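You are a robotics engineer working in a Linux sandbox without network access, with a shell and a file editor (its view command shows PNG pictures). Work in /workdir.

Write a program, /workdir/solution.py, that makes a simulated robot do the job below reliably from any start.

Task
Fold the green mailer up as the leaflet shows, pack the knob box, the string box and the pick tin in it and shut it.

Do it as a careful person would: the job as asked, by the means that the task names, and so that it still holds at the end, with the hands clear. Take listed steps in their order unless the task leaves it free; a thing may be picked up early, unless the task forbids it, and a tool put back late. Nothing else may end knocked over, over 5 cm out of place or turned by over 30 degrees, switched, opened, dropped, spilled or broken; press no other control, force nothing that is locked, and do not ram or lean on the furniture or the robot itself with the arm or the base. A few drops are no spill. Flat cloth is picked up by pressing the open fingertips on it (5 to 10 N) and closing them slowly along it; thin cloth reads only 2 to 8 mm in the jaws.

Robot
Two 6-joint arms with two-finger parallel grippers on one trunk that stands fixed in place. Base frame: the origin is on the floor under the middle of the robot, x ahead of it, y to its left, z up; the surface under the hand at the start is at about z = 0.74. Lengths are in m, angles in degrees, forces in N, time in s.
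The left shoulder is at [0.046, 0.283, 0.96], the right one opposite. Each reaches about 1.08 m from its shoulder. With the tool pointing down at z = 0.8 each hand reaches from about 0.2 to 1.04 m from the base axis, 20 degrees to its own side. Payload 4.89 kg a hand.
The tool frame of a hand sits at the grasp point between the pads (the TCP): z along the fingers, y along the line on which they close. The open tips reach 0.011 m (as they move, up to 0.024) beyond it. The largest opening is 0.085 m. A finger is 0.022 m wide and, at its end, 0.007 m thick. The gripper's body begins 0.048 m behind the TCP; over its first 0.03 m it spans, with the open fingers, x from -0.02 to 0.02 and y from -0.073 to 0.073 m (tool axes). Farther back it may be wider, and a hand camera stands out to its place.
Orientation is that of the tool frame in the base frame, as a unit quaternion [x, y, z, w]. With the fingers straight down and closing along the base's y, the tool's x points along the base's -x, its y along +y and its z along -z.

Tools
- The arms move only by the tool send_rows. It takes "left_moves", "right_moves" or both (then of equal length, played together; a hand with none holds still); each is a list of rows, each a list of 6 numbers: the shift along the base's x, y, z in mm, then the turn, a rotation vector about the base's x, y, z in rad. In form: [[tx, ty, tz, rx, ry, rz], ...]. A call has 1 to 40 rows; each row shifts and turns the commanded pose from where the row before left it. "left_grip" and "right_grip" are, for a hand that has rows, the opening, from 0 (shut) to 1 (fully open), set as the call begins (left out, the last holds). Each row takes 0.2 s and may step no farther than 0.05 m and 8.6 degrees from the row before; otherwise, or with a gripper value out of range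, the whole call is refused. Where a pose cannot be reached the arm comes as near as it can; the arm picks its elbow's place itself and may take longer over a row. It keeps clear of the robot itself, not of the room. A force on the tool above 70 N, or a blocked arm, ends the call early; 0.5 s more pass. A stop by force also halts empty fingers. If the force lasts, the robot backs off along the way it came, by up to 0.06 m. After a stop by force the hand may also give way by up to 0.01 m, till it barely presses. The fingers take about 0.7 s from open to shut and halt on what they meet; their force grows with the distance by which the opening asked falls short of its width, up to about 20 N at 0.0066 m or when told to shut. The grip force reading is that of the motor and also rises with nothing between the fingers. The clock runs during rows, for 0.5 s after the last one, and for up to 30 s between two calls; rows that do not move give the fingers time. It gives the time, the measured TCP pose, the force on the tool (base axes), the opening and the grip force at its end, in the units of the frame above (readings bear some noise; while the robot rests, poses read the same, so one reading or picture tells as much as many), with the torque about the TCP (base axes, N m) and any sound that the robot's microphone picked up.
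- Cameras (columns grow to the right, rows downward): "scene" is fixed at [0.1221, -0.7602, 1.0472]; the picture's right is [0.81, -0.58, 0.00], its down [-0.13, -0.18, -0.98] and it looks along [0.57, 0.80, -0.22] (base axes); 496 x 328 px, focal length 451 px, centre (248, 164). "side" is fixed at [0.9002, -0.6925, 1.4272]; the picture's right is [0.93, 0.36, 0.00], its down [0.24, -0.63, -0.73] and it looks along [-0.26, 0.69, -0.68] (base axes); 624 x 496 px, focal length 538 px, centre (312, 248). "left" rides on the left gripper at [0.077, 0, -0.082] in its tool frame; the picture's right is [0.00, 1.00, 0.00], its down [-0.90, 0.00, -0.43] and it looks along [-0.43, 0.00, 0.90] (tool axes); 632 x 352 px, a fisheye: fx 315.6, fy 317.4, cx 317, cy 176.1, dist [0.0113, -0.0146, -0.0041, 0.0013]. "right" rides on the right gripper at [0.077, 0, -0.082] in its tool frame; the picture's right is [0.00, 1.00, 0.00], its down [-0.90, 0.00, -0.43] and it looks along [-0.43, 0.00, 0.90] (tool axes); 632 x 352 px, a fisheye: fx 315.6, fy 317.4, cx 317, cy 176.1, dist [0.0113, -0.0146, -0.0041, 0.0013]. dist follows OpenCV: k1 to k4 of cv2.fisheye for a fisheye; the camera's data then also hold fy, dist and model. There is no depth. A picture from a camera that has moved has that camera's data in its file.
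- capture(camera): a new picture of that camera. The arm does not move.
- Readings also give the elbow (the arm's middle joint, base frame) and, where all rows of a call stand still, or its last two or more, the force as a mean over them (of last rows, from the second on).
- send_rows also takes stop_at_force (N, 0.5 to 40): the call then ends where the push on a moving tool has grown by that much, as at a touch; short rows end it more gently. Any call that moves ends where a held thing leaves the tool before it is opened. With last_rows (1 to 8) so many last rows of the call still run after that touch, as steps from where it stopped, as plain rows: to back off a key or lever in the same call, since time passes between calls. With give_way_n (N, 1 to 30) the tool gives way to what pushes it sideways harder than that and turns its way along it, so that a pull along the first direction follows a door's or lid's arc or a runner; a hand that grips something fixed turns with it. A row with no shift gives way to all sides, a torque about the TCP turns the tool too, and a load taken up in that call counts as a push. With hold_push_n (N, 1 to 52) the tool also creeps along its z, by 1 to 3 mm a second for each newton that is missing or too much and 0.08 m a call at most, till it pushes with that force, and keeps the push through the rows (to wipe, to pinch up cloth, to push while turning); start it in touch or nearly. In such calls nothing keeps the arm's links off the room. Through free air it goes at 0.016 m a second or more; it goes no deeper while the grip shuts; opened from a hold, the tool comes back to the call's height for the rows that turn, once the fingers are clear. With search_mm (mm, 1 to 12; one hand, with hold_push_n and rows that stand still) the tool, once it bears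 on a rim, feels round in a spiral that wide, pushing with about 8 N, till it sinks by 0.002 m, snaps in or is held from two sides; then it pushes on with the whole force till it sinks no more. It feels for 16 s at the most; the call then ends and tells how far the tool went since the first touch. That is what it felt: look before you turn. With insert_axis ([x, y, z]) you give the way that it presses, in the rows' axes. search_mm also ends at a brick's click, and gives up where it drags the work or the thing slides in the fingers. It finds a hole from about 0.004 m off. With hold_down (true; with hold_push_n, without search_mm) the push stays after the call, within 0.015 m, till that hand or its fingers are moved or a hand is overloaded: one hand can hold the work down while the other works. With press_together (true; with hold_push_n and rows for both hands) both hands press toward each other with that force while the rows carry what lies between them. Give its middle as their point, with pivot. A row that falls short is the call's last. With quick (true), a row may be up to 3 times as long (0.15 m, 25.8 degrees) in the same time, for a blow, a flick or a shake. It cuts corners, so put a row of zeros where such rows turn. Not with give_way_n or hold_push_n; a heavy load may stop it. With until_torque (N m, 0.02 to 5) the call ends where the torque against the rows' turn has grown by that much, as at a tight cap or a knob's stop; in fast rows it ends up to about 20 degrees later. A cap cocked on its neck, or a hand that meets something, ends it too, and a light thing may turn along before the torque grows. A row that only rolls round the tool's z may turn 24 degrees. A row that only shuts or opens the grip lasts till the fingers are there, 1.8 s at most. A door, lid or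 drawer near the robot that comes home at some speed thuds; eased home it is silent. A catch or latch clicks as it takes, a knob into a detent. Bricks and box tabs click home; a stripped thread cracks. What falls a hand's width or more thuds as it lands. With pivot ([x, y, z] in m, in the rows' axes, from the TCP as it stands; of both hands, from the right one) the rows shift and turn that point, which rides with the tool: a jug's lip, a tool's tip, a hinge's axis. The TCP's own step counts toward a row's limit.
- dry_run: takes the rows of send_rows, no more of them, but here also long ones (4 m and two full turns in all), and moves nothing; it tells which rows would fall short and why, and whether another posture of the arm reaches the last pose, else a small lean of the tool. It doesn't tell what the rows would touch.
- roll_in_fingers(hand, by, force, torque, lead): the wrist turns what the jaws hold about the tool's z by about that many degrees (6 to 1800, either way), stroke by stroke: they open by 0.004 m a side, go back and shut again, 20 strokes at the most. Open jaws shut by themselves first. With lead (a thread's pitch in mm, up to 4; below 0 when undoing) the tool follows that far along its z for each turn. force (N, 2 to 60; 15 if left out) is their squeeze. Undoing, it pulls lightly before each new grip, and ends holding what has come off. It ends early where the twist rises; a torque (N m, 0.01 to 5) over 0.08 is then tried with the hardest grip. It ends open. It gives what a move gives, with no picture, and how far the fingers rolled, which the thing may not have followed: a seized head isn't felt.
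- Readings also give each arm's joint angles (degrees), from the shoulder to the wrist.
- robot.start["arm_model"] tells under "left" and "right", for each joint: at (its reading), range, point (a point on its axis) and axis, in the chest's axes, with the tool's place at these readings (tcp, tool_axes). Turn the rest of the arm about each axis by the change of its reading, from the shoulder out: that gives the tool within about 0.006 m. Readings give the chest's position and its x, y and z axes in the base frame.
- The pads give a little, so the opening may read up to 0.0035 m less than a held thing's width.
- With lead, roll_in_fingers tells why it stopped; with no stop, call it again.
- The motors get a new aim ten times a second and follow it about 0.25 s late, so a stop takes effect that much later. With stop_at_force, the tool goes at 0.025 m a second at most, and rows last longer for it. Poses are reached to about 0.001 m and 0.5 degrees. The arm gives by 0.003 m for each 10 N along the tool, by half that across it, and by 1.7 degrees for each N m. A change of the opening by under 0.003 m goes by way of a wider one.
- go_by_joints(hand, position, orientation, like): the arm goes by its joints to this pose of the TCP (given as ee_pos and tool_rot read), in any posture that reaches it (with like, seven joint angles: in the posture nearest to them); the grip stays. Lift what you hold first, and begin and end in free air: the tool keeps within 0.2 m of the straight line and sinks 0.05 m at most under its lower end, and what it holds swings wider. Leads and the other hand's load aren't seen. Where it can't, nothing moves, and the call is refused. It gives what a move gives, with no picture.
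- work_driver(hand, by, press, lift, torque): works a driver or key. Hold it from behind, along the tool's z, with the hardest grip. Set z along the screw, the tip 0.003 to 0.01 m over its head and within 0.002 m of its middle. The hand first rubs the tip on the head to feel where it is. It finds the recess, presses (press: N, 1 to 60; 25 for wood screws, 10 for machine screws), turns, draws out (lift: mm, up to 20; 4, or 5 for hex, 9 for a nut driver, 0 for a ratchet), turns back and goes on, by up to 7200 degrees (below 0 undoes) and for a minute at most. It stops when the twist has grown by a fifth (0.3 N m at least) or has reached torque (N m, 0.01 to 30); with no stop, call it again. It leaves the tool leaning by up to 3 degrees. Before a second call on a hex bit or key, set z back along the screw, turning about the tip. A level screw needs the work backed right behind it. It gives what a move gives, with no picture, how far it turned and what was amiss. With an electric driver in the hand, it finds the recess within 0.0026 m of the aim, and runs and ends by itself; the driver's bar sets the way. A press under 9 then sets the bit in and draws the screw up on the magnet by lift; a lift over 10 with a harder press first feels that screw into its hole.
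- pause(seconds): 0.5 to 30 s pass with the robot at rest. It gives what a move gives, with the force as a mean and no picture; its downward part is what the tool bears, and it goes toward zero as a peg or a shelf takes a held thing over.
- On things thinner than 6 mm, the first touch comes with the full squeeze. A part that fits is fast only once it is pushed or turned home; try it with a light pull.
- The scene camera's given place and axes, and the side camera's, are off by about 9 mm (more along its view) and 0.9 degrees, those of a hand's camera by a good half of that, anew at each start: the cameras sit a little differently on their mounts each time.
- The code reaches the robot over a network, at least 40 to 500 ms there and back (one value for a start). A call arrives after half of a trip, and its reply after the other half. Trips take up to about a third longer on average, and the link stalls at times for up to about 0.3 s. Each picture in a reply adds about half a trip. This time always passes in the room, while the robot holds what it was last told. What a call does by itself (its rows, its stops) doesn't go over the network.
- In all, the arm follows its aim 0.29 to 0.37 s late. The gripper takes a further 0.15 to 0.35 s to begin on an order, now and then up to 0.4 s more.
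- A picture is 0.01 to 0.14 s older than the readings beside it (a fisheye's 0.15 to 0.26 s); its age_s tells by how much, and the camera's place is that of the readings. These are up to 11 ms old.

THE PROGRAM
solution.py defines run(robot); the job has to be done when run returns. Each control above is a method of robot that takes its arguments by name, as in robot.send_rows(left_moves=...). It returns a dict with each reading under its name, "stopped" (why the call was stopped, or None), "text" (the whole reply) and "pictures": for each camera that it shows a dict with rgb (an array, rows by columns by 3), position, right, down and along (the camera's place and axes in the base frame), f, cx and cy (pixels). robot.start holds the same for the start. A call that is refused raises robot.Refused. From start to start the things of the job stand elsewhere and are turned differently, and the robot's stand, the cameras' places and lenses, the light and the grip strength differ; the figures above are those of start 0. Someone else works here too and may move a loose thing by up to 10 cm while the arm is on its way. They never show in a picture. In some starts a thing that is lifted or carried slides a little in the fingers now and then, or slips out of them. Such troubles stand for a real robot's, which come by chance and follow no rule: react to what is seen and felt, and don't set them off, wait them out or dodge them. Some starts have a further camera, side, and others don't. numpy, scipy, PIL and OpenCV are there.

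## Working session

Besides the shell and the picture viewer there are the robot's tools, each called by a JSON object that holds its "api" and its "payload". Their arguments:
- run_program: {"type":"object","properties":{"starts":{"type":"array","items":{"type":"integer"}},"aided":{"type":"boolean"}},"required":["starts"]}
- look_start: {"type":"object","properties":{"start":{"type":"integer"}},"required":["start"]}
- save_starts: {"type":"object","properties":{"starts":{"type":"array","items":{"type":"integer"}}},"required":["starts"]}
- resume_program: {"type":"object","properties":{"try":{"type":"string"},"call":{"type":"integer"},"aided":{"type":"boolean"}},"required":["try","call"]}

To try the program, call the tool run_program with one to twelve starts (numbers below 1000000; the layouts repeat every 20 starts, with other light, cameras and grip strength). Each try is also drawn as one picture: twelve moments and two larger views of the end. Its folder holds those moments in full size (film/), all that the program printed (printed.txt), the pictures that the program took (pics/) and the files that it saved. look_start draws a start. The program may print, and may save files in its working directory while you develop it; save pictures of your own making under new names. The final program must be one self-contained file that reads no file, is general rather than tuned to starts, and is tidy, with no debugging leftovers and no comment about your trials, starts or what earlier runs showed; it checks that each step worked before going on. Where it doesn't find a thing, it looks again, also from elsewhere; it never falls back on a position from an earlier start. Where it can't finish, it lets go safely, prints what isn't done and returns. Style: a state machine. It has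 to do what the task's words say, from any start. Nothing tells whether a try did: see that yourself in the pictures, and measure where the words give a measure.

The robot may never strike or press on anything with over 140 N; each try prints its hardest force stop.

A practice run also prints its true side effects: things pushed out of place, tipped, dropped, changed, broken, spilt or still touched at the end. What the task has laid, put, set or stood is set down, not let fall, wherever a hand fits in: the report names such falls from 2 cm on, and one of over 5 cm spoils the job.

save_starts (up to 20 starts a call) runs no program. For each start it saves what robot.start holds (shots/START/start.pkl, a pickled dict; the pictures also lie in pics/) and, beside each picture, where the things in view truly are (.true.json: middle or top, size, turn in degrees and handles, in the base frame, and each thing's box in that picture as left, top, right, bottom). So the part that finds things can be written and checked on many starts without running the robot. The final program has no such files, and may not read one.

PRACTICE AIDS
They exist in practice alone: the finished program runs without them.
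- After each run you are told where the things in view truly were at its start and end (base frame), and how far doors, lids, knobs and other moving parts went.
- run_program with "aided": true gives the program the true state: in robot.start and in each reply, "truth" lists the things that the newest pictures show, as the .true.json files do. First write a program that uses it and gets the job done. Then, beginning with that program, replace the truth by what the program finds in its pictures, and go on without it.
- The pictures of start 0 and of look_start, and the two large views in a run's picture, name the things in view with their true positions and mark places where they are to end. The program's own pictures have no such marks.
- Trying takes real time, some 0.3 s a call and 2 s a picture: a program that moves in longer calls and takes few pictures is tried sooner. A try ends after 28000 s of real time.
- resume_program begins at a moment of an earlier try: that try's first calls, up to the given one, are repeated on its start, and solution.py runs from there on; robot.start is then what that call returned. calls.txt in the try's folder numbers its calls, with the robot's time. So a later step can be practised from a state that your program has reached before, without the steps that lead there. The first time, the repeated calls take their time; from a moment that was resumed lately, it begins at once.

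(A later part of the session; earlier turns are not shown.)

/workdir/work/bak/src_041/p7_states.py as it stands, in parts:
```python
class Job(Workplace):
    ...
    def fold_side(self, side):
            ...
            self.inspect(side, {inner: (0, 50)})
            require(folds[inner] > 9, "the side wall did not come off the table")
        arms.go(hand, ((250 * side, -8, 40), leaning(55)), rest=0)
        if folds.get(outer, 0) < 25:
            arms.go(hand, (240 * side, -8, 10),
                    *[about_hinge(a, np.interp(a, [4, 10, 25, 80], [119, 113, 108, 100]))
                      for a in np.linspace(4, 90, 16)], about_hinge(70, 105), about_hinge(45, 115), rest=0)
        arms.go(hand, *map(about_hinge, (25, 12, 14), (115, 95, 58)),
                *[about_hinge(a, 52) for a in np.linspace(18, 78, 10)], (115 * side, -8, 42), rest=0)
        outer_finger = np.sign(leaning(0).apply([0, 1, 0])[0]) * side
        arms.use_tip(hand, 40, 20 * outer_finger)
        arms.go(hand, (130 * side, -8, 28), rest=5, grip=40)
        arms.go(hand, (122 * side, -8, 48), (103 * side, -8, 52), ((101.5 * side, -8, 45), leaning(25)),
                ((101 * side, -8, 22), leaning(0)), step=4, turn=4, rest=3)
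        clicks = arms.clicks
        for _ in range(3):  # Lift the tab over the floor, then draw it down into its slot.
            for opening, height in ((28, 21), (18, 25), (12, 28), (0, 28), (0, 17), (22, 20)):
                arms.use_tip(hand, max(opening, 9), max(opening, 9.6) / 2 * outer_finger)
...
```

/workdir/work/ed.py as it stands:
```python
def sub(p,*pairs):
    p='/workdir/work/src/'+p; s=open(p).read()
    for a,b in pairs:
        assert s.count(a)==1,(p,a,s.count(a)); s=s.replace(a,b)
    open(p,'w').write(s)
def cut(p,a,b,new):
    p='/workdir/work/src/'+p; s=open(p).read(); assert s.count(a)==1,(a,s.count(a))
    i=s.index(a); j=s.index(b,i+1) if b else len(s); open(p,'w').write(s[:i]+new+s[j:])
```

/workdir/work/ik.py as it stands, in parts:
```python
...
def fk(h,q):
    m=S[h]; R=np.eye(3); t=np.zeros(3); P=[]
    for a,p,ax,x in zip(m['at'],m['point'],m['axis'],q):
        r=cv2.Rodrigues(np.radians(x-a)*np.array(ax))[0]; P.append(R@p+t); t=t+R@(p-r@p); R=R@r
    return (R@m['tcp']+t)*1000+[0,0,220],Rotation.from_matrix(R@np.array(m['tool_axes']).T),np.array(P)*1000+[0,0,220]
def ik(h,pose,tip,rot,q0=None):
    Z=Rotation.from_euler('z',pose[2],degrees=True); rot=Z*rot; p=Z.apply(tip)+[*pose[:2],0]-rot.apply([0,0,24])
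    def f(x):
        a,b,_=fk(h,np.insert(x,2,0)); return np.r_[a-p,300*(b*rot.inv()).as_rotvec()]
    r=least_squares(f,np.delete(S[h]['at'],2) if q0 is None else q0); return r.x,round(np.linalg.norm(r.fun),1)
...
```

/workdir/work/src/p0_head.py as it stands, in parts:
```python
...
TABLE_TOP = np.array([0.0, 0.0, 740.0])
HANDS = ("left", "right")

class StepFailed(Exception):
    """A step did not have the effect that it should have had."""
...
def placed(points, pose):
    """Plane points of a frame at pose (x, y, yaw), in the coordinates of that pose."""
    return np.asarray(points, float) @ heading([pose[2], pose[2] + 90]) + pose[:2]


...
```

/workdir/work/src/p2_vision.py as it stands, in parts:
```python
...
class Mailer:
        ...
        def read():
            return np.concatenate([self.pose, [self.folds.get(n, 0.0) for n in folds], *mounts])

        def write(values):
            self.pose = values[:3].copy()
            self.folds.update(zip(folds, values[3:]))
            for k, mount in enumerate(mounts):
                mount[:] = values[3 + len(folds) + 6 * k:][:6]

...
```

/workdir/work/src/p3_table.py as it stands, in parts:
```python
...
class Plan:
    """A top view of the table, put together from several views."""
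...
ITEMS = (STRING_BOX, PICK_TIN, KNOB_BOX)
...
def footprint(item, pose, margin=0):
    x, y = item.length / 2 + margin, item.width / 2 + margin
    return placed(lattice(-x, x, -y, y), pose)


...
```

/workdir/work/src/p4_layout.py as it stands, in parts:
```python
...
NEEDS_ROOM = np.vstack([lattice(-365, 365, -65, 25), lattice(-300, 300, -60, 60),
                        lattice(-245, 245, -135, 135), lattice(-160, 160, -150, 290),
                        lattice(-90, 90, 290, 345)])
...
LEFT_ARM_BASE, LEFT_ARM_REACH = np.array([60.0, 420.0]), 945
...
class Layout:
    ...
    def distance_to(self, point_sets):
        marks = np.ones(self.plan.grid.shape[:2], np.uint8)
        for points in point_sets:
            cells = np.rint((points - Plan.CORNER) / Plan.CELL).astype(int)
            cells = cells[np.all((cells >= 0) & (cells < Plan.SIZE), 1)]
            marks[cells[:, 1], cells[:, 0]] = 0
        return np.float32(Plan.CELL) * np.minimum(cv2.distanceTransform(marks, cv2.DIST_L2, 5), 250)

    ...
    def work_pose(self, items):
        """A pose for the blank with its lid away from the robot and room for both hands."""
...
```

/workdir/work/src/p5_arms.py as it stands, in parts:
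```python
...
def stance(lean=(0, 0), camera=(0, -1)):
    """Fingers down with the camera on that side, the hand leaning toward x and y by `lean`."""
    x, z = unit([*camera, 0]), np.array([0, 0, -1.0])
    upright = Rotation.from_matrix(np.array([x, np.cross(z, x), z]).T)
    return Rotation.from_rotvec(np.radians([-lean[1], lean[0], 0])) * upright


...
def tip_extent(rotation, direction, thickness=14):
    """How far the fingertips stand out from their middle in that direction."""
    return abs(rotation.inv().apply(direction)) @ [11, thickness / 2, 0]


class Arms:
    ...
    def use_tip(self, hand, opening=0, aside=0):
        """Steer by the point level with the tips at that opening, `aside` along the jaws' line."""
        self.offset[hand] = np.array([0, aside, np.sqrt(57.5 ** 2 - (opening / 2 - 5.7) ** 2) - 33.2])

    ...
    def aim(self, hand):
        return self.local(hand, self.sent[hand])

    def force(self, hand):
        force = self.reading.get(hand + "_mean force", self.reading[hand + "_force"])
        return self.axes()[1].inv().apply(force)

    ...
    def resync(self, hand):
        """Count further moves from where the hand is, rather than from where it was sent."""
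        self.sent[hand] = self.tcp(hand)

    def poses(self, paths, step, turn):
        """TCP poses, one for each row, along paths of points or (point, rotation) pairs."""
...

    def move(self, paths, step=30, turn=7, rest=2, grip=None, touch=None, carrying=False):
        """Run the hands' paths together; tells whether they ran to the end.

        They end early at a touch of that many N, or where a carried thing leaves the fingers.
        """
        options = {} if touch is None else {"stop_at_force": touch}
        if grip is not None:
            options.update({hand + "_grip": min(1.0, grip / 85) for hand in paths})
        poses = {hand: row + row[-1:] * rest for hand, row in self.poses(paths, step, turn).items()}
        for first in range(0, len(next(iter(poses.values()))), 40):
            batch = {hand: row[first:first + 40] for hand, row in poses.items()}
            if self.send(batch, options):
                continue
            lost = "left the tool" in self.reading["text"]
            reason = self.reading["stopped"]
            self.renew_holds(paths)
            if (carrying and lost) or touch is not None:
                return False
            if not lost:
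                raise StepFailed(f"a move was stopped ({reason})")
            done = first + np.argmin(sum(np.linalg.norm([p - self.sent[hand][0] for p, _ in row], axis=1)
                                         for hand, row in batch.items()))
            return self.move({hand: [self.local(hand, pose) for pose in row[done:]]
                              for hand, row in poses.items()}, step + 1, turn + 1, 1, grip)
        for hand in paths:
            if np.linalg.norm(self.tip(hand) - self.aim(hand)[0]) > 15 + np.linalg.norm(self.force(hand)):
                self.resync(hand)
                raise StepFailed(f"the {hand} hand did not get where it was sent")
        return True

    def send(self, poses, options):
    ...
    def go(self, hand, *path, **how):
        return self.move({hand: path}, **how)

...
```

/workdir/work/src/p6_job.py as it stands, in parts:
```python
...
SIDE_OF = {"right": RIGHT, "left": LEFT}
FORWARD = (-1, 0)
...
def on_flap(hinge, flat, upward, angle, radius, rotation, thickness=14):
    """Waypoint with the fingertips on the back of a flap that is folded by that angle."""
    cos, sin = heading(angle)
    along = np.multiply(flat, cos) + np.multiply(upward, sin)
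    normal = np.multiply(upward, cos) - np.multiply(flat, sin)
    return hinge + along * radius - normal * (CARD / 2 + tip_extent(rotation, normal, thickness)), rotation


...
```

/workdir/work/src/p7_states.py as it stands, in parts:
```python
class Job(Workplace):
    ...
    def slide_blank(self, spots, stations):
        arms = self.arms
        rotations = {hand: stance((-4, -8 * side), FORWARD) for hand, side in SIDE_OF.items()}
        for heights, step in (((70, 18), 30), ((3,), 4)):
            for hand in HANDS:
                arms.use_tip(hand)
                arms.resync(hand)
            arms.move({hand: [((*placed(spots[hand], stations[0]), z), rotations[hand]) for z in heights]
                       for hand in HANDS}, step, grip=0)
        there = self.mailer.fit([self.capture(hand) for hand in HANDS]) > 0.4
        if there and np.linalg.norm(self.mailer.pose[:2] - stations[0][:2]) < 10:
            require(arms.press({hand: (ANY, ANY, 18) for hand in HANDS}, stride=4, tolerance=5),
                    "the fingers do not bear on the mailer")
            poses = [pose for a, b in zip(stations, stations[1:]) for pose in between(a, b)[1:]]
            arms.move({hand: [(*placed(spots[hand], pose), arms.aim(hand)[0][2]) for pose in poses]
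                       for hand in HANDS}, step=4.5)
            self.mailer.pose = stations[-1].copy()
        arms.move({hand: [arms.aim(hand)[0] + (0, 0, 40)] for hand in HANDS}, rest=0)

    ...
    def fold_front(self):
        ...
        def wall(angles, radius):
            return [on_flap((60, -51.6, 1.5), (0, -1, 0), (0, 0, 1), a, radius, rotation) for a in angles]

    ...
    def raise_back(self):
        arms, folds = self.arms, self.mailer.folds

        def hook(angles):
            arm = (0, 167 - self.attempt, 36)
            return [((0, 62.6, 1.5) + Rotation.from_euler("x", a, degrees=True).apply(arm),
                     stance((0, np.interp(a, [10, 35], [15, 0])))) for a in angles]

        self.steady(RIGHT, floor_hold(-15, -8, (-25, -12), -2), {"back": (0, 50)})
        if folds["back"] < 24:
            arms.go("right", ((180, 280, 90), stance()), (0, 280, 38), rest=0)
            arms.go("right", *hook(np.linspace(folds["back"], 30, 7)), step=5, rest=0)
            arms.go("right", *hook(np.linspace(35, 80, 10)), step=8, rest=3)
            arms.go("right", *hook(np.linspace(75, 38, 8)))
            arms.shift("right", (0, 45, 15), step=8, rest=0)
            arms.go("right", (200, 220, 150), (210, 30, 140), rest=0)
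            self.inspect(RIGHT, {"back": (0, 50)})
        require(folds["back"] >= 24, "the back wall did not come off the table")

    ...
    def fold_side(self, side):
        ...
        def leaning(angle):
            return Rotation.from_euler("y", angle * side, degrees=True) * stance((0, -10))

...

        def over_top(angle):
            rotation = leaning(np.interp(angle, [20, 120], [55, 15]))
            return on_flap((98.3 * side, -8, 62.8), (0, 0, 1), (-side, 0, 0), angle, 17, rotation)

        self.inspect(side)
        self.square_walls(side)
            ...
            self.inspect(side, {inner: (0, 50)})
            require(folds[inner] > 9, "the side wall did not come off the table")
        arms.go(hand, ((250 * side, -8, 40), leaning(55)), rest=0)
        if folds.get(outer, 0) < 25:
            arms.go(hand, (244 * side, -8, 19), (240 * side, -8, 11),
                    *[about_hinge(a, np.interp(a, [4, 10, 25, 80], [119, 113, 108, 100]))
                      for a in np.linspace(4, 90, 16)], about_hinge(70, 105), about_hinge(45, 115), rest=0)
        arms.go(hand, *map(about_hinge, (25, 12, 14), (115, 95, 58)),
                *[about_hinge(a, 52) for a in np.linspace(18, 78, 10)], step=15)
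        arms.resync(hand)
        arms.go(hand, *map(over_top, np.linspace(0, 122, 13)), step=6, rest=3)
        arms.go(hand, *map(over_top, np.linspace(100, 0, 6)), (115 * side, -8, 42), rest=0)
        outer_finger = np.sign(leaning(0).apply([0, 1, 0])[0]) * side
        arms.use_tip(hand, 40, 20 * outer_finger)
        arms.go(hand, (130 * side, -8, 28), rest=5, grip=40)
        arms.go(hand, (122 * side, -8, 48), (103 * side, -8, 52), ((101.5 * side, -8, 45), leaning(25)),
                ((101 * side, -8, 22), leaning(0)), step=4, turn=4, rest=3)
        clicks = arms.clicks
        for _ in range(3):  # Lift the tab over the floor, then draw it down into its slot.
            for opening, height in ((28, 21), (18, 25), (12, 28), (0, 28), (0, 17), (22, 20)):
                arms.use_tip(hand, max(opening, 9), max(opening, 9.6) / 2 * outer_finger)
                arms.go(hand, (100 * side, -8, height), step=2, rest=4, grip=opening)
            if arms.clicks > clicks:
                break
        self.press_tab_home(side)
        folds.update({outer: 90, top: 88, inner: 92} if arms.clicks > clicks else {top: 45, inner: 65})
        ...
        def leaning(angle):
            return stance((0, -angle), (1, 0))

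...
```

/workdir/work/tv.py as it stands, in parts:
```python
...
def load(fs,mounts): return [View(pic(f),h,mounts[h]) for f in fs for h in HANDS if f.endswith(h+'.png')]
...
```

```bash
cd /workdir/runs; sed -n 26,28p 042_start108/calls.txt | cut -c1-700; cd ../work; cat ik.py; grep -n -A32 '^SPOT_PAIRS' src/p4_layout.py; python - <<'E'
import pickle
S=pickle.load(open('/workdir/runs/042_start108/state_28.pkl','rb'))
print({k:v for k,v in S['reading'].items() if 'joint' in k or 'elbow' in k})
E
```

```text
26 44.2 s send_rows
27 46.4 s send_rows
28 48.7 s send_rows
from tv import *
exec(open('src/p5_arms.py').read())
from scipy.optimize import least_squares
S=pickle.load(open('/workdir/shots/0/start.pkl','rb'))['arm_model']
def fk(h,q):
    m=S[h]; R=np.eye(3); t=np.zeros(3); P=[]
    for a,p,ax,x in zip(m['at'],m['point'],m['axis'],q):
        r=cv2.Rodrigues(np.radians(x-a)*np.array(ax))[0]; P.append(R@p+t); t=t+R@(p-r@p); R=R@r
    return (R@m['tcp']+t)*1000+[0,0,220],Rotation.from_matrix(R@np.array(m['tool_axes']).T),np.array(P)*1000+[0,0,220]
def ik(h,pose,tip,rot,q0=None):
    Z=Rotation.from_euler('z',pose[2],degrees=True); rot=Z*rot; p=Z.apply(tip)+[*pose[:2],0]-rot.apply([0,0,24])
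    def f(x):
        a,b,_=fk(h,np.insert(x,2,0)); return np.r_[a-p,300*(b*rot.inv()).as_rotvec()]
    r=least_squares(f,np.delete(S[h]['at'],2) if q0 is None else q0); return r.x,round(np.linalg.norm(r.fun),1)
if __name__=='__main__':
  L=lambda a:Rotation.from_euler('y',a,degrees=True)*stance((0,-10))
  for pose in ((444,-109,-83),(456,-167,-85),(465,-72,-81),(497,-75,-91),(495,-150,-86),(468,-225,-86)):
    print(pose,*ik('left',pose,(-246,-7,27),L(-55)),'|',*ik('right',pose,(240,-8,10),L(55)))
  for h in HANDS:
    for e in ((0.14,-.99),(-.14,.99)):
      for lean in (0,22): print(h,e,lean,*ik(h,(0,0,0),(962,-126,9),stance(np.array(e)*lean,e)))
16:SPOT_PAIRS = (((-196, 0), (196, 0)), ((-117, -79), (112, 165)), ((117, -79), (-112, 165)))
17-
18-
19-def choose_spots(yaw, turn, limit=54):
20-    """Spots for the left and right hand, and how much of the turn they allow with uncrossed arms."""
21-    options = []
22-    for pair in SPOT_PAIRS:
23-        for left, right in (pair, pair[::-1]):
24-            dx, dy = np.subtract(left, right)
25-            slant = wrap(np.degrees(np.arctan2(dy, dx)) + yaw - 90)
26-            if abs(slant) < limit:
27-                part = np.clip(slant + turn, -limit, limit) - slant
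28-                options.append((abs(turn - part) + 0.01 * abs(slant + part / 2), (left, right), part))
29-    return min(options)[1:]
30-
31-
32-def pose_about(pivot, yaw):
33-    return np.array([*(pivot - placed(PIVOT, (0, 0, yaw))), yaw])
34-
35-
36-def between(start, end):
37-    """Poses of the blank on its way from one pose to another."""
38-    a, b = placed(PIVOT, start), placed(PIVOT, end)
39-    count = 2 + int(max(np.linalg.norm(b - a) / 15, abs(end[2] - start[2]) / 5))
40-    return [pose_about(a + (b - a) * t, start[2] + (end[2] - start[2]) * t)
41-            for t in np.linspace(0, 1, count)]
42-
43-
44-def within_reach(place, slack=0):
45-    return np.linalg.norm(place[:2] - LEFT_ARM_BASE) < LEFT_ARM_REACH + slack
46-
47-
48-class Layout:
{'left_joint angles': [31.1, 33.2, 0.0, 94.7, 135.3, 85.2, 31.2], 'left_elbow': [0.255, 0.2929, 1.3171], 'right_joint angles': [-31.9, -26.2, 0.0, 156.3, 129.5, 81.1, -32.2], 'right_elbow': [-0.096, -0.3167, 1.3413], "right joints allow a turn about the tool's z of": [200.0, -140.0]}
```

View /workdir/runs/042_start108/film.png

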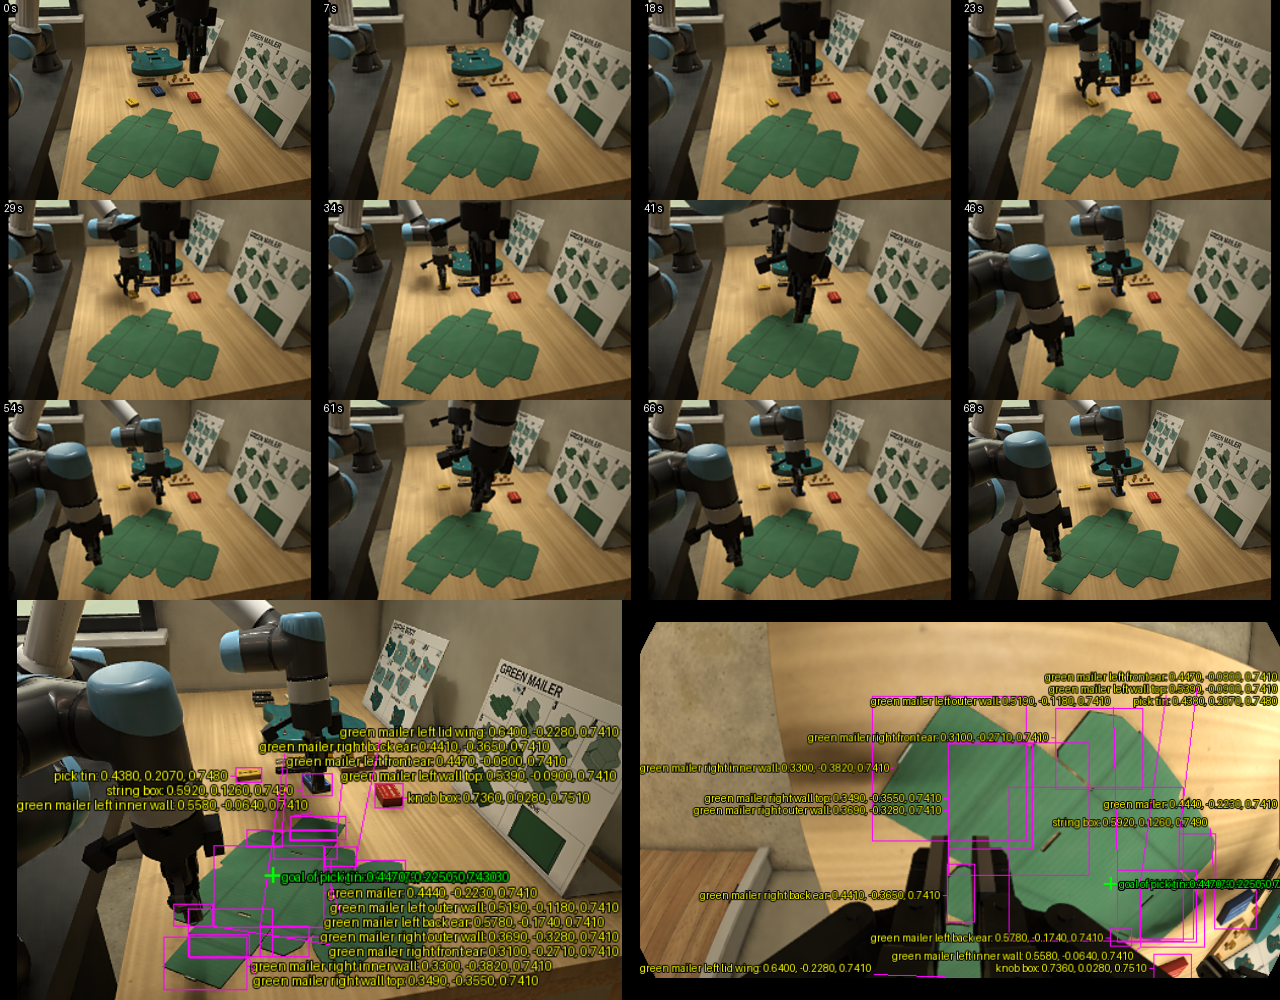

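```bash
cd /workdir/work; cat src/p4_layout.py | sed -n '1,15p;48,146p'; cat > t1.py <<'E'
from ik import *
for h,s in (('right',1),('left',-1)):
  print(h,np.round(fk(h,S[h]['at'])[2]).tolist(), S[h]['range'])
for lean in ((-4,-8),(10,-8),(20,-8)):
  print(lean)
  for y in (-450,-380,-310,-250,-180):
    print(y,[int(ik('right',(0,0,0),(x,y,3),stance(lean,(-1,0)))[0][2]) for x in (280,300,330,360,390,420)])
E
python t1.py; python - <<'E'
import json,glob
for s in range(20):
    d={}
    for f in glob.glob(f'/workdir/shots/{s}/**/*.true.json',recursive=True):
        j=json.load(open(f)); j=j if isinstance(j,list) else j.get('things',j)
        for t in j:
            if t['name']=='green mailer': d=t
    print(s,[round(x*1000) for x in d['centre'][:2]],d['yaw'],end='; ')
E
```

```text
# ---------------------------------------------------------------- planning the work place

PIVOT = np.array([0.0, 35.0])
NEEDS_TABLE = np.array([(x, y) for s in (1, -1)
                        for x, y in ((250 * s, -45), (250 * s, 10), (230 * s, 50), (145 * s, -115),
                                     (45 * s, -145), (145 * s, 190), (85 * s, 295))])
NEEDS_ROOM = np.vstack([lattice(-365, 365, -65, 25), lattice(-300, 300, -60, 60),
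                        lattice(-245, 245, -135, 135), lattice(-160, 160, -150, 290),
                        lattice(-90, 90, 290, 345)])
BEST_WORK_POSE = np.array([495.0, -150.0, -86.0])
LEFT_ARM_BASE, LEFT_ARM_REACH = np.array([60.0, 420.0]), 945

# Places for two fingertips. On these small panels the table hardly resists a turn.
class Layout:
    """The table's edges and the things on it that have to stay where they are."""

    def __init__(self, plan, blank, items):
        self.plan, self.corner = Plan([]), plan.find_corner(blank)
        ours = self.distance_to([placed(lattice(-230, 230, -115, 270, 4)[
            SHAPE.panel_at(lattice(-230, 230, -115, 270, 4)) != 255], blank)]) < 16
        ours |= self.distance_to([footprint(item, pose) for item, pose in items.items()]) < 22
        taken = ~plan.bare_wood() & ~ours & (self.inset(plan.grid) > 16)
        labels, _ = ndimage.label(taken)
        taken &= np.bincount(labels.ravel())[labels] > 8
        self.room = self.distance_to([plan.grid[taken]])
        self.headroom = self.distance_to([plan.grid[ndimage.binary_opening(taken, disc(21))]])

    def distance_to(self, point_sets):
        marks = np.ones(self.plan.grid.shape[:2], np.uint8)
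        for points in point_sets:
            cells = np.rint((points - Plan.CORNER) / Plan.CELL).astype(int)
            cells = cells[np.all((cells >= 0) & (cells < Plan.SIZE), 1)]
            marks[cells[:, 1], cells[:, 0]] = 0
        return np.float32(Plan.CELL) * np.minimum(cv2.distanceTransform(marks, cv2.DIST_L2, 5), 250)

    def inset(self, points):
        return unplaced(points, self.corner).min(-1)

    def least(self, distances, points):
        return 1000 - self.plan.at(1000 - distances, points).max()

    def in_the_way(self, gap, points, blank):
        """Whether the points come close to a thing, and closer than the blank already lies."""
        return self.least(gap, points) < min(9, self.least(gap, placed(SHAPE.points, blank)) - 1)

    def work_pose(self, items):
        """A pose for the blank with its lid away from the robot and room for both hands."""
        gaps = [self.distance_to([footprint(item, pose)]) for item, pose in items.items()]
        poses = np.array([(*shift, turn) for shift in lattice(-90, 180, -180, 200, 10)
                          for turn in range(-40, 41, 4)]) + BEST_WORK_POSE
        costs = np.linalg.norm((poses - BEST_WORK_POSE) * [1, 0.4, 7], axis=1)
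        best = (np.inf, None)
        for cost, pose in zip(np.sort(costs), poses[np.argsort(costs)]):
            if cost >= best[0]:
                break
            if self.inset(placed(NEEDS_TABLE, pose)).min() < 10:
                continue
            zone = placed(NEEDS_ROOM, pose)
            if self.least(self.room, zone) > 15:
                cost += 45 * sum(self.least(gap, zone) < 12 for gap in gaps)
                best = min(best, (cost, tuple(pose)))
        if best[1] is None:
            raise StepFailed("no room to fold the mailer was found")
        return np.array(best[1])

    def route(self, start, goal, items):
        """Poses by which the blank slides to a free place, turns there and slides to the goal."""
        gaps = [self.distance_to([footprint(item, pose)]) for item, pose in items.items()]
        turn = wrap(goal[2] - start[2])
        ends, results = [placed(PIVOT, start), placed(PIVOT, goal)], []
        for via in np.vstack([ends, ends[1] + lattice(-90, 90, -120, 60, 20)]):
            for by in (turn, turn - 360 * np.sign(turn))[:1 + int(abs(turn) > 140)]:
                stations = [pose_about(place, goal[2] - left)
                            for place, left in ((ends[0], by), (via, by), (via, 0), (ends[1], 0))]
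                swept = self.swept(stations)
                cost = (sum(np.linalg.norm(via - end) for end in ends) + 2 * abs(by)
                        + 40 * max(0, -10 - self.inset(swept).min())
                        + 200 * max(0, 20 - self.least(self.room, swept))
                        + 400 * sum(self.in_the_way(gap, swept, start) for gap in gaps))
                results.append((cost, stations))
        return min(results, key=lambda result: result[0])[1]

    @staticmethod
    def swept(stations):
        return np.vstack([placed(SHAPE.points[SHAPE.cut], pose)
                          for a, b in zip(stations, stations[1:]) for pose in between(a, b)])

    def nearer_place(self, item, items, work_pose):
        """A place within the left arm's reach to which the item can be drawn over free wood."""
        pose = items[item]
        taken = [footprint(other, items[other]) for other in items if other != item]
        room = np.minimum(self.room, self.distance_to(taken + [placed(SHAPE.points, work_pose)]))

        def cost(place):
            way = np.vstack([footprint(item, (*p, pose[2])) for p in np.linspace(pose[:2], place, 6)[1:]])
            return np.linalg.norm(place - pose[:2]) - 10 * min(40, self.least(room, way))

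        return min(LEFT_ARM_BASE + (LEFT_ARM_REACH - 5) * heading(np.arange(-60, 30, 0.5)), key=cost)

    def parking_pose(self, item, items, keep_free, work_pose):
        """The nearest pose for the item to the left of the work that has room for the fingers."""
        others = [footprint(other, pose) for other, pose in items.items() if other != item]
        room = np.minimum(self.room, self.distance_to(others))
        unused = self.distance_to([keep_free])
        places = placed(lattice(-520, -200, -220, 360, 12), work_pose)
        for place in sorted(places, key=lambda p: np.linalg.norm(p - items[item][:2])):
            pose = np.array([*place, work_pose[2] + 90])
            area = footprint(item, pose)
            if (place[0] > 400 and self.inset(area).min() > 40 and self.least(room, area) > 28
                    and self.least(unused, area) > 20 and self.least(self.headroom, area) > 50):
                return pose
        raise StepFailed(f"no free place for the {item.name} was found")
right [[60.0, -420.0, 220.0], [76.0, -283.0, 220.0], [76.0, -283.0, 220.0], [172.0, -426.0, 630.0], [534.0, -467.0, 486.0], [549.0, -340.0, 486.0], [648.0, -352.0, 386.0]] [[-170.0, 170.0], [-95.0, 112.0], [0.0, 0.0], [2.0, 164.0], [-66.0, 273.0], [-170.0, 170.0], [-175.0, 175.0]]
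left [[60.0, 420.0, 220.0], [46.0, 283.0, 220.0], [46.0, 283.0, 220.0], [215.0, 397.0, 615.0], [586.0, 358.0, 495.0], [573.0, 231.0, 495.0], [672.0, 221.0, 395.0]] [[-170.0, 170.0], [-95.0, 112.0], [0.0, 0.0], [2.0, 164.0], [-66.0, 273.0], [-170.0, 170.0], [-175.0, 175.0]]
(-4, -8)
-450 [190, 193, 161, 157, 152, 148]
-380 [188, 168, 163, 158, 153, 149]
-310 [169, 166, 161, 157, 152, 148]
-250 [165, 162, 158, 154, 149, 145]
-180 [158, 155, 152, 148, 144, 140]
(10, -8)
-450 [158, 155, 151, 146, 141, 137]
-380 [159, 156, 152, 147, 142, 138]
-310 [158, 155, 151, 146, 141, 137]
-250 [155, 152, 148, 143, 139, 135]
-180 [149, 147, 143, 139, 135, 131]
(20, -8)
-450 [151, 148, 143, 139, 134, 129]
-380 [152, 149, 144, 139, 135, 130]
-310 [150, 147, 143, 138, 134, 129]
-250 [148, 145, 141, 136, 132, 127]
-180 [143, 140, 136, 132, 128, 123]
0 [695, -131] 134.0; 1 [635, -74] -100.0; 2 [721, -76] 75.0; 3 [614, -218] -22.0; 4 [610, -150] 58.0; 5 [509, -44] -144.0; 6 [660, -83] 71.0; 7 [524, -118] 179.0; 8 [444, -223] -126.0; 9 [539, -170] 50.0; 10 [556, -230] -81.0; 11 [570, -145] -150.0; 12 [691, -154] 108.0; 13 [719, -35] 131.0; 14 [493, -163] -82.0; 15 [660, -166] -125.0; 16 [480, -156] -81.0; 17 [486, -126] 13.0; 18 [546, -188] 44.0; 19 [629, -132] 126.0; 
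```

```bash
cd /workdir/work; cat > t1.py <<'E'
from ik import *
import glob
L=lambda a:Rotation.from_euler('y',a,degrees=True)*stance((0,-10))
seen={}
for d in sorted(glob.glob('/workdir/runs/04[012]*')):
    fs=sorted(glob.glob(d+'/state_*.pkl'),key=lambda f:int(f.split('_')[-1][:-4]))
    s=pickle.load(open(fs[1],'rb')); seen[int(d[-3:])%20]=s['d']['route'][-1]
for k,pose in sorted(seen.items()):
    print(k,pose,[int(ik('left',pose,p,L(-55))[0][2]) for p in((-250,-8,40),(-240,-8,11))],int(np.linalg.norm(placed((-500,-50),pose)-(60,420))),'|',[int(ik('right',pose,p,L(55))[0][2]) for p in((250,-8,40),(240,-8,11),(110,-8,40))],int(ik('right',pose,(60,-135,20),stance((15,0)))[0][2]),int(ik('right',pose,(205,-10,70),stance((28,0),(1,0)))[0][2]),int(ik('right',pose,(160,-35,95),stance((8,-26)))[0][2]),int(ik('right',pose,(110,-115,30),stance((-21,-4)))[0][2]))
for pose in ((444,-109,-83),(465,-72,-81),(480,-60,-86),(500,-30,-86),(470,-100,-78)):
    print(pose,[int(ik('left',pose,p,L(-55))[0][2]) for p in((-250,-8,40),(-240,-8,11))],int(np.linalg.norm(placed((-500,-50),np.array(pose))-(60,420))))
E
python t1.py; grep -h -B3 'did not get' /workdir/runs/042_start115/log.txt | cut -c1-200
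```

```text
0 [ 491.8 -203.3  -86. ] [140, 137] 369 | [123, 124, 135] 152 127 154 146
1 [491.8 -76.7 -90. ] [143, 143] 381 | [138, 139, 143] 145 134 150 132
2 [ 520.7 -135.1  -86. ] [141, 139] 380 | [125, 126, 134] 145 125 148 136
3 [ 491.8 -154.6  -86. ] [144, 142] 355 | [127, 128, 138] 150 129 153 141
4 [ 491.8 -115.6  -86. ] [147, 145] 349 | [130, 131, 139] 147 130 151 137
5 [ 462.9 -164.4  -86. ] [147, 145] 330 | [130, 131, 141] 154 133 157 146
6 [462.9 -66.9 -82. ] [158, 156] 283 | [132, 133, 140] 147 131 151 136
7 [433.9 -86.4 -86. ] [157, 156] 289 | [140, 141, 148] 152 139 158 140
8 [ 491.8 -203.3  -86. ] [140, 137] 369 | [123, 124, 135] 152 127 154 146
9 [ 482.1 -125.4  -86. ] [148, 146] 341 | [131, 132, 140] 149 131 153 140
10 [ 472.5 -213.1  -86. ] [141, 139] 355 | [124, 126, 137] 155 129 156 149
11 [ 491.8 -164.4  -86. ] [143, 141] 358 | [126, 127, 137] 150 129 153 142
12 [ 472.5 -174.1  -86. ] [145, 143] 342 | [128, 129, 140] 154 131 156 146
13 [491.8 -76.7 -86. ] [148, 147] 347 | [133, 134, 140] 144 130 149 133
14 [ 491.8 -222.8  -86. ] [138, 135] 377 | [121, 122, 134] 153 126 154 148
15 [ 491.8 -154.6  -86. ] [144, 142] 355 | [127, 128, 138] 150 129 153 141
16 [ 491.8 -164.4  -86. ] [143, 141] 358 | [126, 127, 137] 150 129 153 142
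17 [ 453.2 -115.6  -82. ] [157, 154] 278 | [130, 132, 141] 152 132 155 142
(444, -109, -83) [158, 155] 276
(465, -72, -81) [159, 156] 277
(480, -60, -86) [150, 149] 335
(500, -30, -86) [147, 147] 358
(470, -100, -78) [159, 156] 260
319 fold_side1373/square_walls/settle (lF[-0.2 -0.4  3.6]) R[120.9  66.4 125.4] F[-0.1  0.   0. ] w0.1
320 fold_side1373/square_walls (lF[-0.9  0.2  4.4]) R[201.1  84.1 126. ] F[-0.2 -0.1  0.3] w0.1
321 fold_side1373/square_walls/steady/hold/press L[-32.7 -12.9   6.1] F[-5.7 -2.7 16. ] w0.0 
!! FAIL the left hand did not get where it was sent
```

```bash
cd /workdir/runs; awk '$1>=300 && $1<=321' 042_start115/log.txt | grep -v 'PIC' | cut -c1-210; grep -h -B2 -A1 'limit at 70' 042_start106/log.txt 041_start104/log.txt | grep -v FAIL | cut -c1-230
```

```text
300 fold_side1400/press_tab_home (lF[-0.   0.2  1. ]) R[ 92.8 -15.2  66.4] F[ 0.2 -0.9  6.9] w0.1
301 fold_side1400/press_tab_home (lF[-0.   0.2  0.6]) R[ 92.7 -15.3  65.9] F[-1.8  0.   9.5] w0.1
302 fold_side1400/press_tab_home (lF[0.2 0.9 0.1]) R[160.2 -33.8  99.4] F[-0.4 -0.4 -0.4] w0.1
303 fold_side1402/inspect/settle (lF[-0.1 -0.1  0.9]) R[190.1 -30.8 125.7] F[ 0.1  0.1 -0.2] w0.1
305 back_off966 (lF[-0.4  0.   0.9]) R[190.2 -26.8 125.1] F[-0.   0.1 -0.1] w10.0
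306 back_off968 (lF[-0.  -0.1  1.1]) R[229.4 -36.  124.8] F[ 0.6  0.1 -0. ] w10.0
307 back_off970/stand_by/settle (lF[ 0.2 -0.3  0.9]) R[190.6 -31.4 125.8] F[-0.5  0.1  0.2] w0.1
309 fold_side1373/square_walls/steady/hold/press L[-32.4 -12.9   5.9] F[-4.1 -1.7 11.8] w0.0 
310 fold_side1373/square_walls/steady/hold/press L[-32.3 -12.9   5.8] F[-4.  -1.3 22.3] w0.0 
311 fold_side1373/square_walls/steady/hold/press L[-32.3 -12.9   5.8] F[-7.6 -1.3 31.1] w0.0 
312 fold_side1373/square_walls/steady/hold/press L[-32.3 -12.9   5.7] F[-4.3 -0.4 34.8] w0.0 
314 fold_side1373/square_walls (lF[-3.5 -0.6 35.4]) R[ 76.2 -70.2  50.4] F[-0.2  0.3  0.2] w0.1
315 fold_side1373/square_walls (lF[0.4 0.1 2.9]) R[ 76.9 -65.   50.4] F[0.  0.9 0.2] w0.1 stopped in row 5 (right hand): the force on the tool changed by as much as was asked; the commanded pose now lies on the
316 fold_side1373/square_walls/renew_holds L[-32.9 -13.    6.3] F[-0.9 -1.6  5.3] w0.0  stopped in row 2 (left hand): the force on the tool passed its limit at 73 N (the readings are from after the stop); the c
317 fold_side1373/square_walls (lF[-0.9  0.   4.7]) R[190.7 -90.4  80.7] F[-1.2 -0.3 -0.5] w0.1
318 fold_side1373/square_walls (lF[ 0.3 -0.2  3.9]) R[119.   82.7 124.6] F[-0.  -0.3  0.1] w0.1
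319 fold_side1373/square_walls/settle (lF[-0.2 -0.4  3.6]) R[120.9  66.4 125.4] F[-0.1  0.   0. ] w0.1
320 fold_side1373/square_walls (lF[-0.9  0.2  4.4]) R[201.1  84.1 126. ] F[-0.2 -0.1  0.3] w0.1
321 fold_side1373/square_walls/steady/hold/press L[-32.7 -12.9   6.1] F[-5.7 -2.7 16. ] w0.0 
290 fold_side1390 (lF[-1.5 -0.7 34.8]) R[130.8  -8.8  30.2] F[6.  1.2 8.4] w42.4
291 PIC right rI=-1.6 rT=120.0 rO=35.5 rBE=86.2
292 fold_side1391 (lF[ 3.  -0.9 34.2]) R[90.  -6.1 39.6] F[-31.7   0.6  36.9] w44.4 stopped in row 29 (left hand): the force on the tool passed its limit at 70 N (the readings are from after the stop); the commanded pose is now th
293 fold_side1391/renew_holds L[-29.3  -8.2   5.7] F[ 1.2 -2.8 36.5] w0.0 
294 back_off966 (lF[ 0.  -2.9 36. ]) R[90.3 -5.8 82.9] F[-0.1 -0.5  0.3] w53.7
--
265 fold_side1322 (lF[-3.2 -1.5 38.5]) R[250.1  -6.7  40.6] F[-0.1  1.   0.7] w0.1
266 PIC right rI=20.4 rT=0.2
267 fold_side1324 (lF[0.5 0.3 2.5]) R[225.4  -5.8   9.7] F[-0.4 -0.2  1.1] w0.1 stopped in row 5 (left hand): the force on the tool passed its limit at 70 N (the readings are from after the stop); the commanded pose is now the mea
268 fold_side1324/renew_holds L[-31.4  -8.9   5.7] F[-4.4  1.3 35.4] w0.0 
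269 back_off945 (lF[-3.3  1.8 35. ]) R[224.8  -6.4  84.6] F[ 0.1 -0.4  0.1] w9.9
```

```bash
cd /workdir/work; cp -r src bak/src_042; python - <<'E'
from ed import *
sub('src/p7_states.py',
('''        def over_top(angle):
            rotation = leaning(np.interp(angle, [20, 120], [55, 15]))
            return on_flap((98.3 * side, -8, 62.8), (0, 0, 1), (-side, 0, 0), angle, 17, rotation)

''',''),
('''np.linspace(18, 78, 10)], step=15)
        arms.resync(hand)
        arms.go(hand, *map(over_top, np.linspace(0, 122, 13)), step=6, rest=3)
        arms.go(hand, *map(over_top, np.linspace(100, 0, 6)), (115 * side, -8, 42), rest=0)
''','''np.linspace(18, 78, 10)], (115 * side, -8, 42), rest=0)
'''),
('''        arms.use_tip(hand, 40, 20 * outer_finger)
        arms.go(hand, (130 * side, -8, 28), rest=5, grip=40)
        arms.go(hand, (122 * side, -8, 48), (103 * side, -8, 52), ((101.5 * side, -8, 45), leaning(25)),
                ((101 * side, -8, 22), leaning(0)), step=4, turn=4, rest=3)
''','''        arms.use_tip(hand, 28, 14 * outer_finger)
        arms.go(hand, (124 * side, -8, 34), rest=5, grip=28)
        arms.resync(hand)
        roll = ((121, 49, 55), (102, 50, 55), (101, 45, 45), (101, 36, 42), (100.5, 21, 0))
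        arms.go(hand, *[((x * side, -8, z), leaning(lean)) for x, z, lean in roll], step=4, turn=4, rest=3)
'''),
('''            arm = (0, 167 - self.attempt, 36)
            return [((0, 62.6, 1.5) + Rotation.from_euler("x", a, degrees=True).apply(arm),
                     stance((0, np.interp(a, [10, 35], [15, 0])))) for a in angles]
''','''            arm = (0, 161.5 - 2 * self.attempt, 25)
            return [(0, 62.6, 1.5) + Rotation.from_euler("x", a, degrees=True).apply(arm) for a in angles]
'''),
('''(0, 280, 38), rest=0)
            arms.go("right", *hook(np.linspace(folds["back"], 30, 7)), step=5, rest=0)
            arms.go("right", *hook(np.linspace(35, 80, 10)), step=8, rest=3)
''','''(0, 280, 28), rest=0)
            arms.go("right", *hook(np.linspace(folds["back"], 80, 17)), step=8, rest=3)
'''),
('''        rotations = {hand: stance((-4, -8 * side), FORWARD) for hand, side in SIDE_OF.items()}
        for heights, step in (((70, 18), 30), ((3,), 4)):
''','''
        def over_spot(hand, pose, height):
            """Close to its arm's base the hand leans away, or the elbow would fold too far."""
            spot = placed(spots[hand], pose)
            lean = np.interp(np.linalg.norm(spot - ARM_BASE[hand]), [260, 380], [18, -4])
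            rotation = stance((lean, -8 * SIDE_OF[hand]), FORWARD)
            return (*spot, height + tip_extent(rotation, UP)), rotation

        for heights, step in (((68, 16), 30), ((1.3,), 4)):
'''),
('''            arms.move({hand: [((*placed(spots[hand], stations[0]), z), rotations[hand]) for z in heights]
                       for hand in HANDS}, step, grip=0)
''','''            arms.move({hand: [over_spot(hand, stations[0], z) for z in heights] for hand in HANDS}, step, grip=0)
'''),
('''            arms.move({hand: [(*placed(spots[hand], pose), arms.aim(hand)[0][2]) for pose in poses]
                       for hand in HANDS}, step=4.5)
''','''            level = {hand: arms.aim(hand)[0][2] - tip_extent(arms.aim(hand)[1], UP) for hand in HANDS}
            arms.move({hand: [over_spot(hand, pose, level[hand]) for pose in poses] for hand in HANDS}, step=4.5)
'''))
sub('src/p0_head.py',('HANDS = (','UP = (0, 0, 1)\nHANDS = ('))
sub('src/p4_layout.py',
('LEFT_ARM_BASE, LEFT_ARM_REACH = np.array([60.0, 420.0]), 945','ARM_BASE = {"left": np.array([60.0, 420.0]), "right": np.array([60.0, -420.0])}\nARM_REACH = 945'),
('place[:2] - LEFT_ARM_BASE) < LEFT_ARM_REACH','place[:2] - ARM_BASE["left"]) < ARM_REACH'),
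('LEFT_ARM_BASE + (LEFT_ARM_REACH - 5)','ARM_BASE["left"] + (ARM_REACH - 5)'),
('''                cost += 45 * sum(self.least(gap, zone) < 12 for gap in gaps)
''','''                cost += 45 * sum(self.least(gap, zone) < 12 for gap in gaps) + 4 * crampedness(pose)
'''),
('''class Layout:
''','''def crampedness(pose):
    """By how much the wrists would come too close to their arms' bases at that work pose."""
    return sum(max(0, least - np.linalg.norm(placed(wrist, pose) - ARM_BASE[hand]))
               for hand, wrist, least in (("left", (-500, -50), 325), ("right", (200, -170), 280)))


class Layout:
'''))
sub('src/p5_arms.py',
('''        for hand in HANDS:
            self.resync(hand)
        if still:
            self.send(self.poses(still, 30, 7), {})
''','''        for tries_left in (2, 1, 0):
            for hand in HANDS:
                self.resync(hand)
            if not (still and tries_left) or self.send(self.poses(still, 4, 7), {}):
                return
'''),
('''            if not lost:
                raise StepFailed(f"a move was stopped ({reason})")
''','''            hindered = any(hand in reason or np.linalg.norm(self.force(hand)) > 10 for hand in paths)
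            if (hindered and not lost) or not resumes:
                raise StepFailed(f"a move was stopped ({reason})")
'''),
('touch=None, carrying=False):','touch=None, carrying=False, resumes=4):'),
('''        They end early at a touch of that many N, or where a carried thing leaves the fingers.
''','''        They end early at a touch of that many N, or where a carried thing leaves the fingers.
        After a stop that did not hinder these hands, they go on from where they are.
'''),
('step + 1, turn + 1, 1, grip)','step + 1, turn + 1, 1, grip,\n                             carrying=carrying, resumes=resumes - 1)'))
import re
for f in ('src/p6_job.py','src/p7_states.py'):
    s=open(f).read().replace('(0, 0, 1)','UP'); open(f,'w').write(s)
E
cat > t1.py <<'E'
from ik import *
import glob
exec(open('src/p4_layout.py').read())
L=lambda a:Rotation.from_euler('y',a,degrees=True)*stance((0,-10))
seen={}
for d in sorted(glob.glob('/workdir/runs/04[012]*')):
    fs=sorted(glob.glob(d+'/state_*.pkl'),key=lambda f:int(f.split('_')[-1][:-4]))
    seen[int(d[-3:])%20]=pickle.load(open(fs[1],'rb'))
for k,s in sorted(seen.items()):
    if k not in (0,5,6,7,10,12,14,17): continue
    Y=Layout.__new__(Layout); Y.plan=Plan([]); Y.corner=s['layout'][0]; Y.room,Y.headroom=map(np.float32,s['layout'][1:])
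    items={i:s['items'][i.name] for i in ITEMS}
    for pose in (s['d']['route'][-1],Y.work_pose(items)):
        print(k,pose,int(ik('left',pose,(-250,-8,40),L(-55))[0][2]),int(ik('right',pose,(160,-35,95),stance((8,-26)))[0][2]),int(np.linalg.norm(placed((200,-170),pose)-(60,-420))),[i.name for i in items if Y.least(Y.distance_to([footprint(i,items[i])]),placed(NEEDS_ROOM,pose))<12],end=' | ')
    print()
E
python t1.py
```

```text
0 [ 491.8 -203.3  -86. ] 140 154 276 [] | 0 [ 491.8 -203.3  -86. ] 140 154 276 [] | 
5 [ 462.9 -164.4  -86. ] 147 157 251 ['string box'] | 5 [ 462.9 -164.4  -86. ] 147 157 251 ['string box'] | 
6 [462.9 -66.9 -82. ] 158 151 293 ['knob box'] | 6 [462.9 -66.9 -82. ] 158 151 293 ['knob box'] | 
7 [433.9 -86.4 -86. ] 157 158 250 ['string box'] | 7 [433.9 -76.7 -90. ] 152 158 249 ['string box'] | 
10 [ 472.5 -213.1  -86. ] 141 156 256 [] | 10 [ 472.5 -213.1  -86. ] 141 156 256 [] | 
12 [ 472.5 -174.1  -86. ] 145 156 259 ['string box'] | 12 [ 472.5 -174.1  -86. ] 145 156 259 ['string box'] | 
14 [ 491.8 -222.8  -86. ] 138 154 276 [] | 14 [ 491.8 -222.8  -86. ] 138 154 276 [] | 
17 [ 453.2 -115.6  -82. ] 157 155 265 ['knob box'] | 17 [ 453.2 -115.6  -82. ] 157 155 265 ['knob box'] | Traceback (most recent call last):
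  File "<stdin>", line 2, in <module>
  File "/workdir/work/ed.py", line 2, in sub
    p='/workdir/work/src/'+p; s=open(p).read()
                                ~~~~^^^
FileNotFoundError: [Errno 2] No such file or directory: '/workdir/work/src/src/p7_states.py'
```

```bash
cd /workdir/work; sed -i "s#'/workdir/work/src/'+p#'/workdir/work/src/'+p.replace('src/','')#" ed.py; cat ed.py; d=$(ls -td /tmp/bash_jobs.*/* | sed -n 2p); ls $d; grep -l crampedness /tmp/bash_jobs.*/*/* 2>/dev/null
```

```text
def sub(p,*pairs):
    p='/workdir/work/src/'+p.replace('src/',''); s=open(p).read()
    for a,b in pairs:
        assert s.count(a)==1,(p,a,s.count(a)); s=s.replace(a,b)
    open(p,'w').write(s)
def cut(p,a,b,new):
    p='/workdir/work/src/'+p.replace('src/',''); s=open(p).read(); assert s.count(a)==1,(a,s.count(a))
    i=s.index(a); j=s.index(b,i+1) if b else len(s); open(p,'w').write(s[:i]+new+s[j:])
a.png
b.png
bak
cal.pkl
cam.py
dbg.py
e1.py
e_full.py
ed.py
geom.py
ik.py
lib0.py
m_scene0.png
m_scene1.png
m_side0.png
m_side1.png
mk.py
mk.sh
mont.py
rect.py
src
st.py
sw.py
t1.py
t2.py
t3.py
t4.py
t5.py
t6.py
t7.py
t8.py
t9.py
top.py
tv.py
x1.py
```

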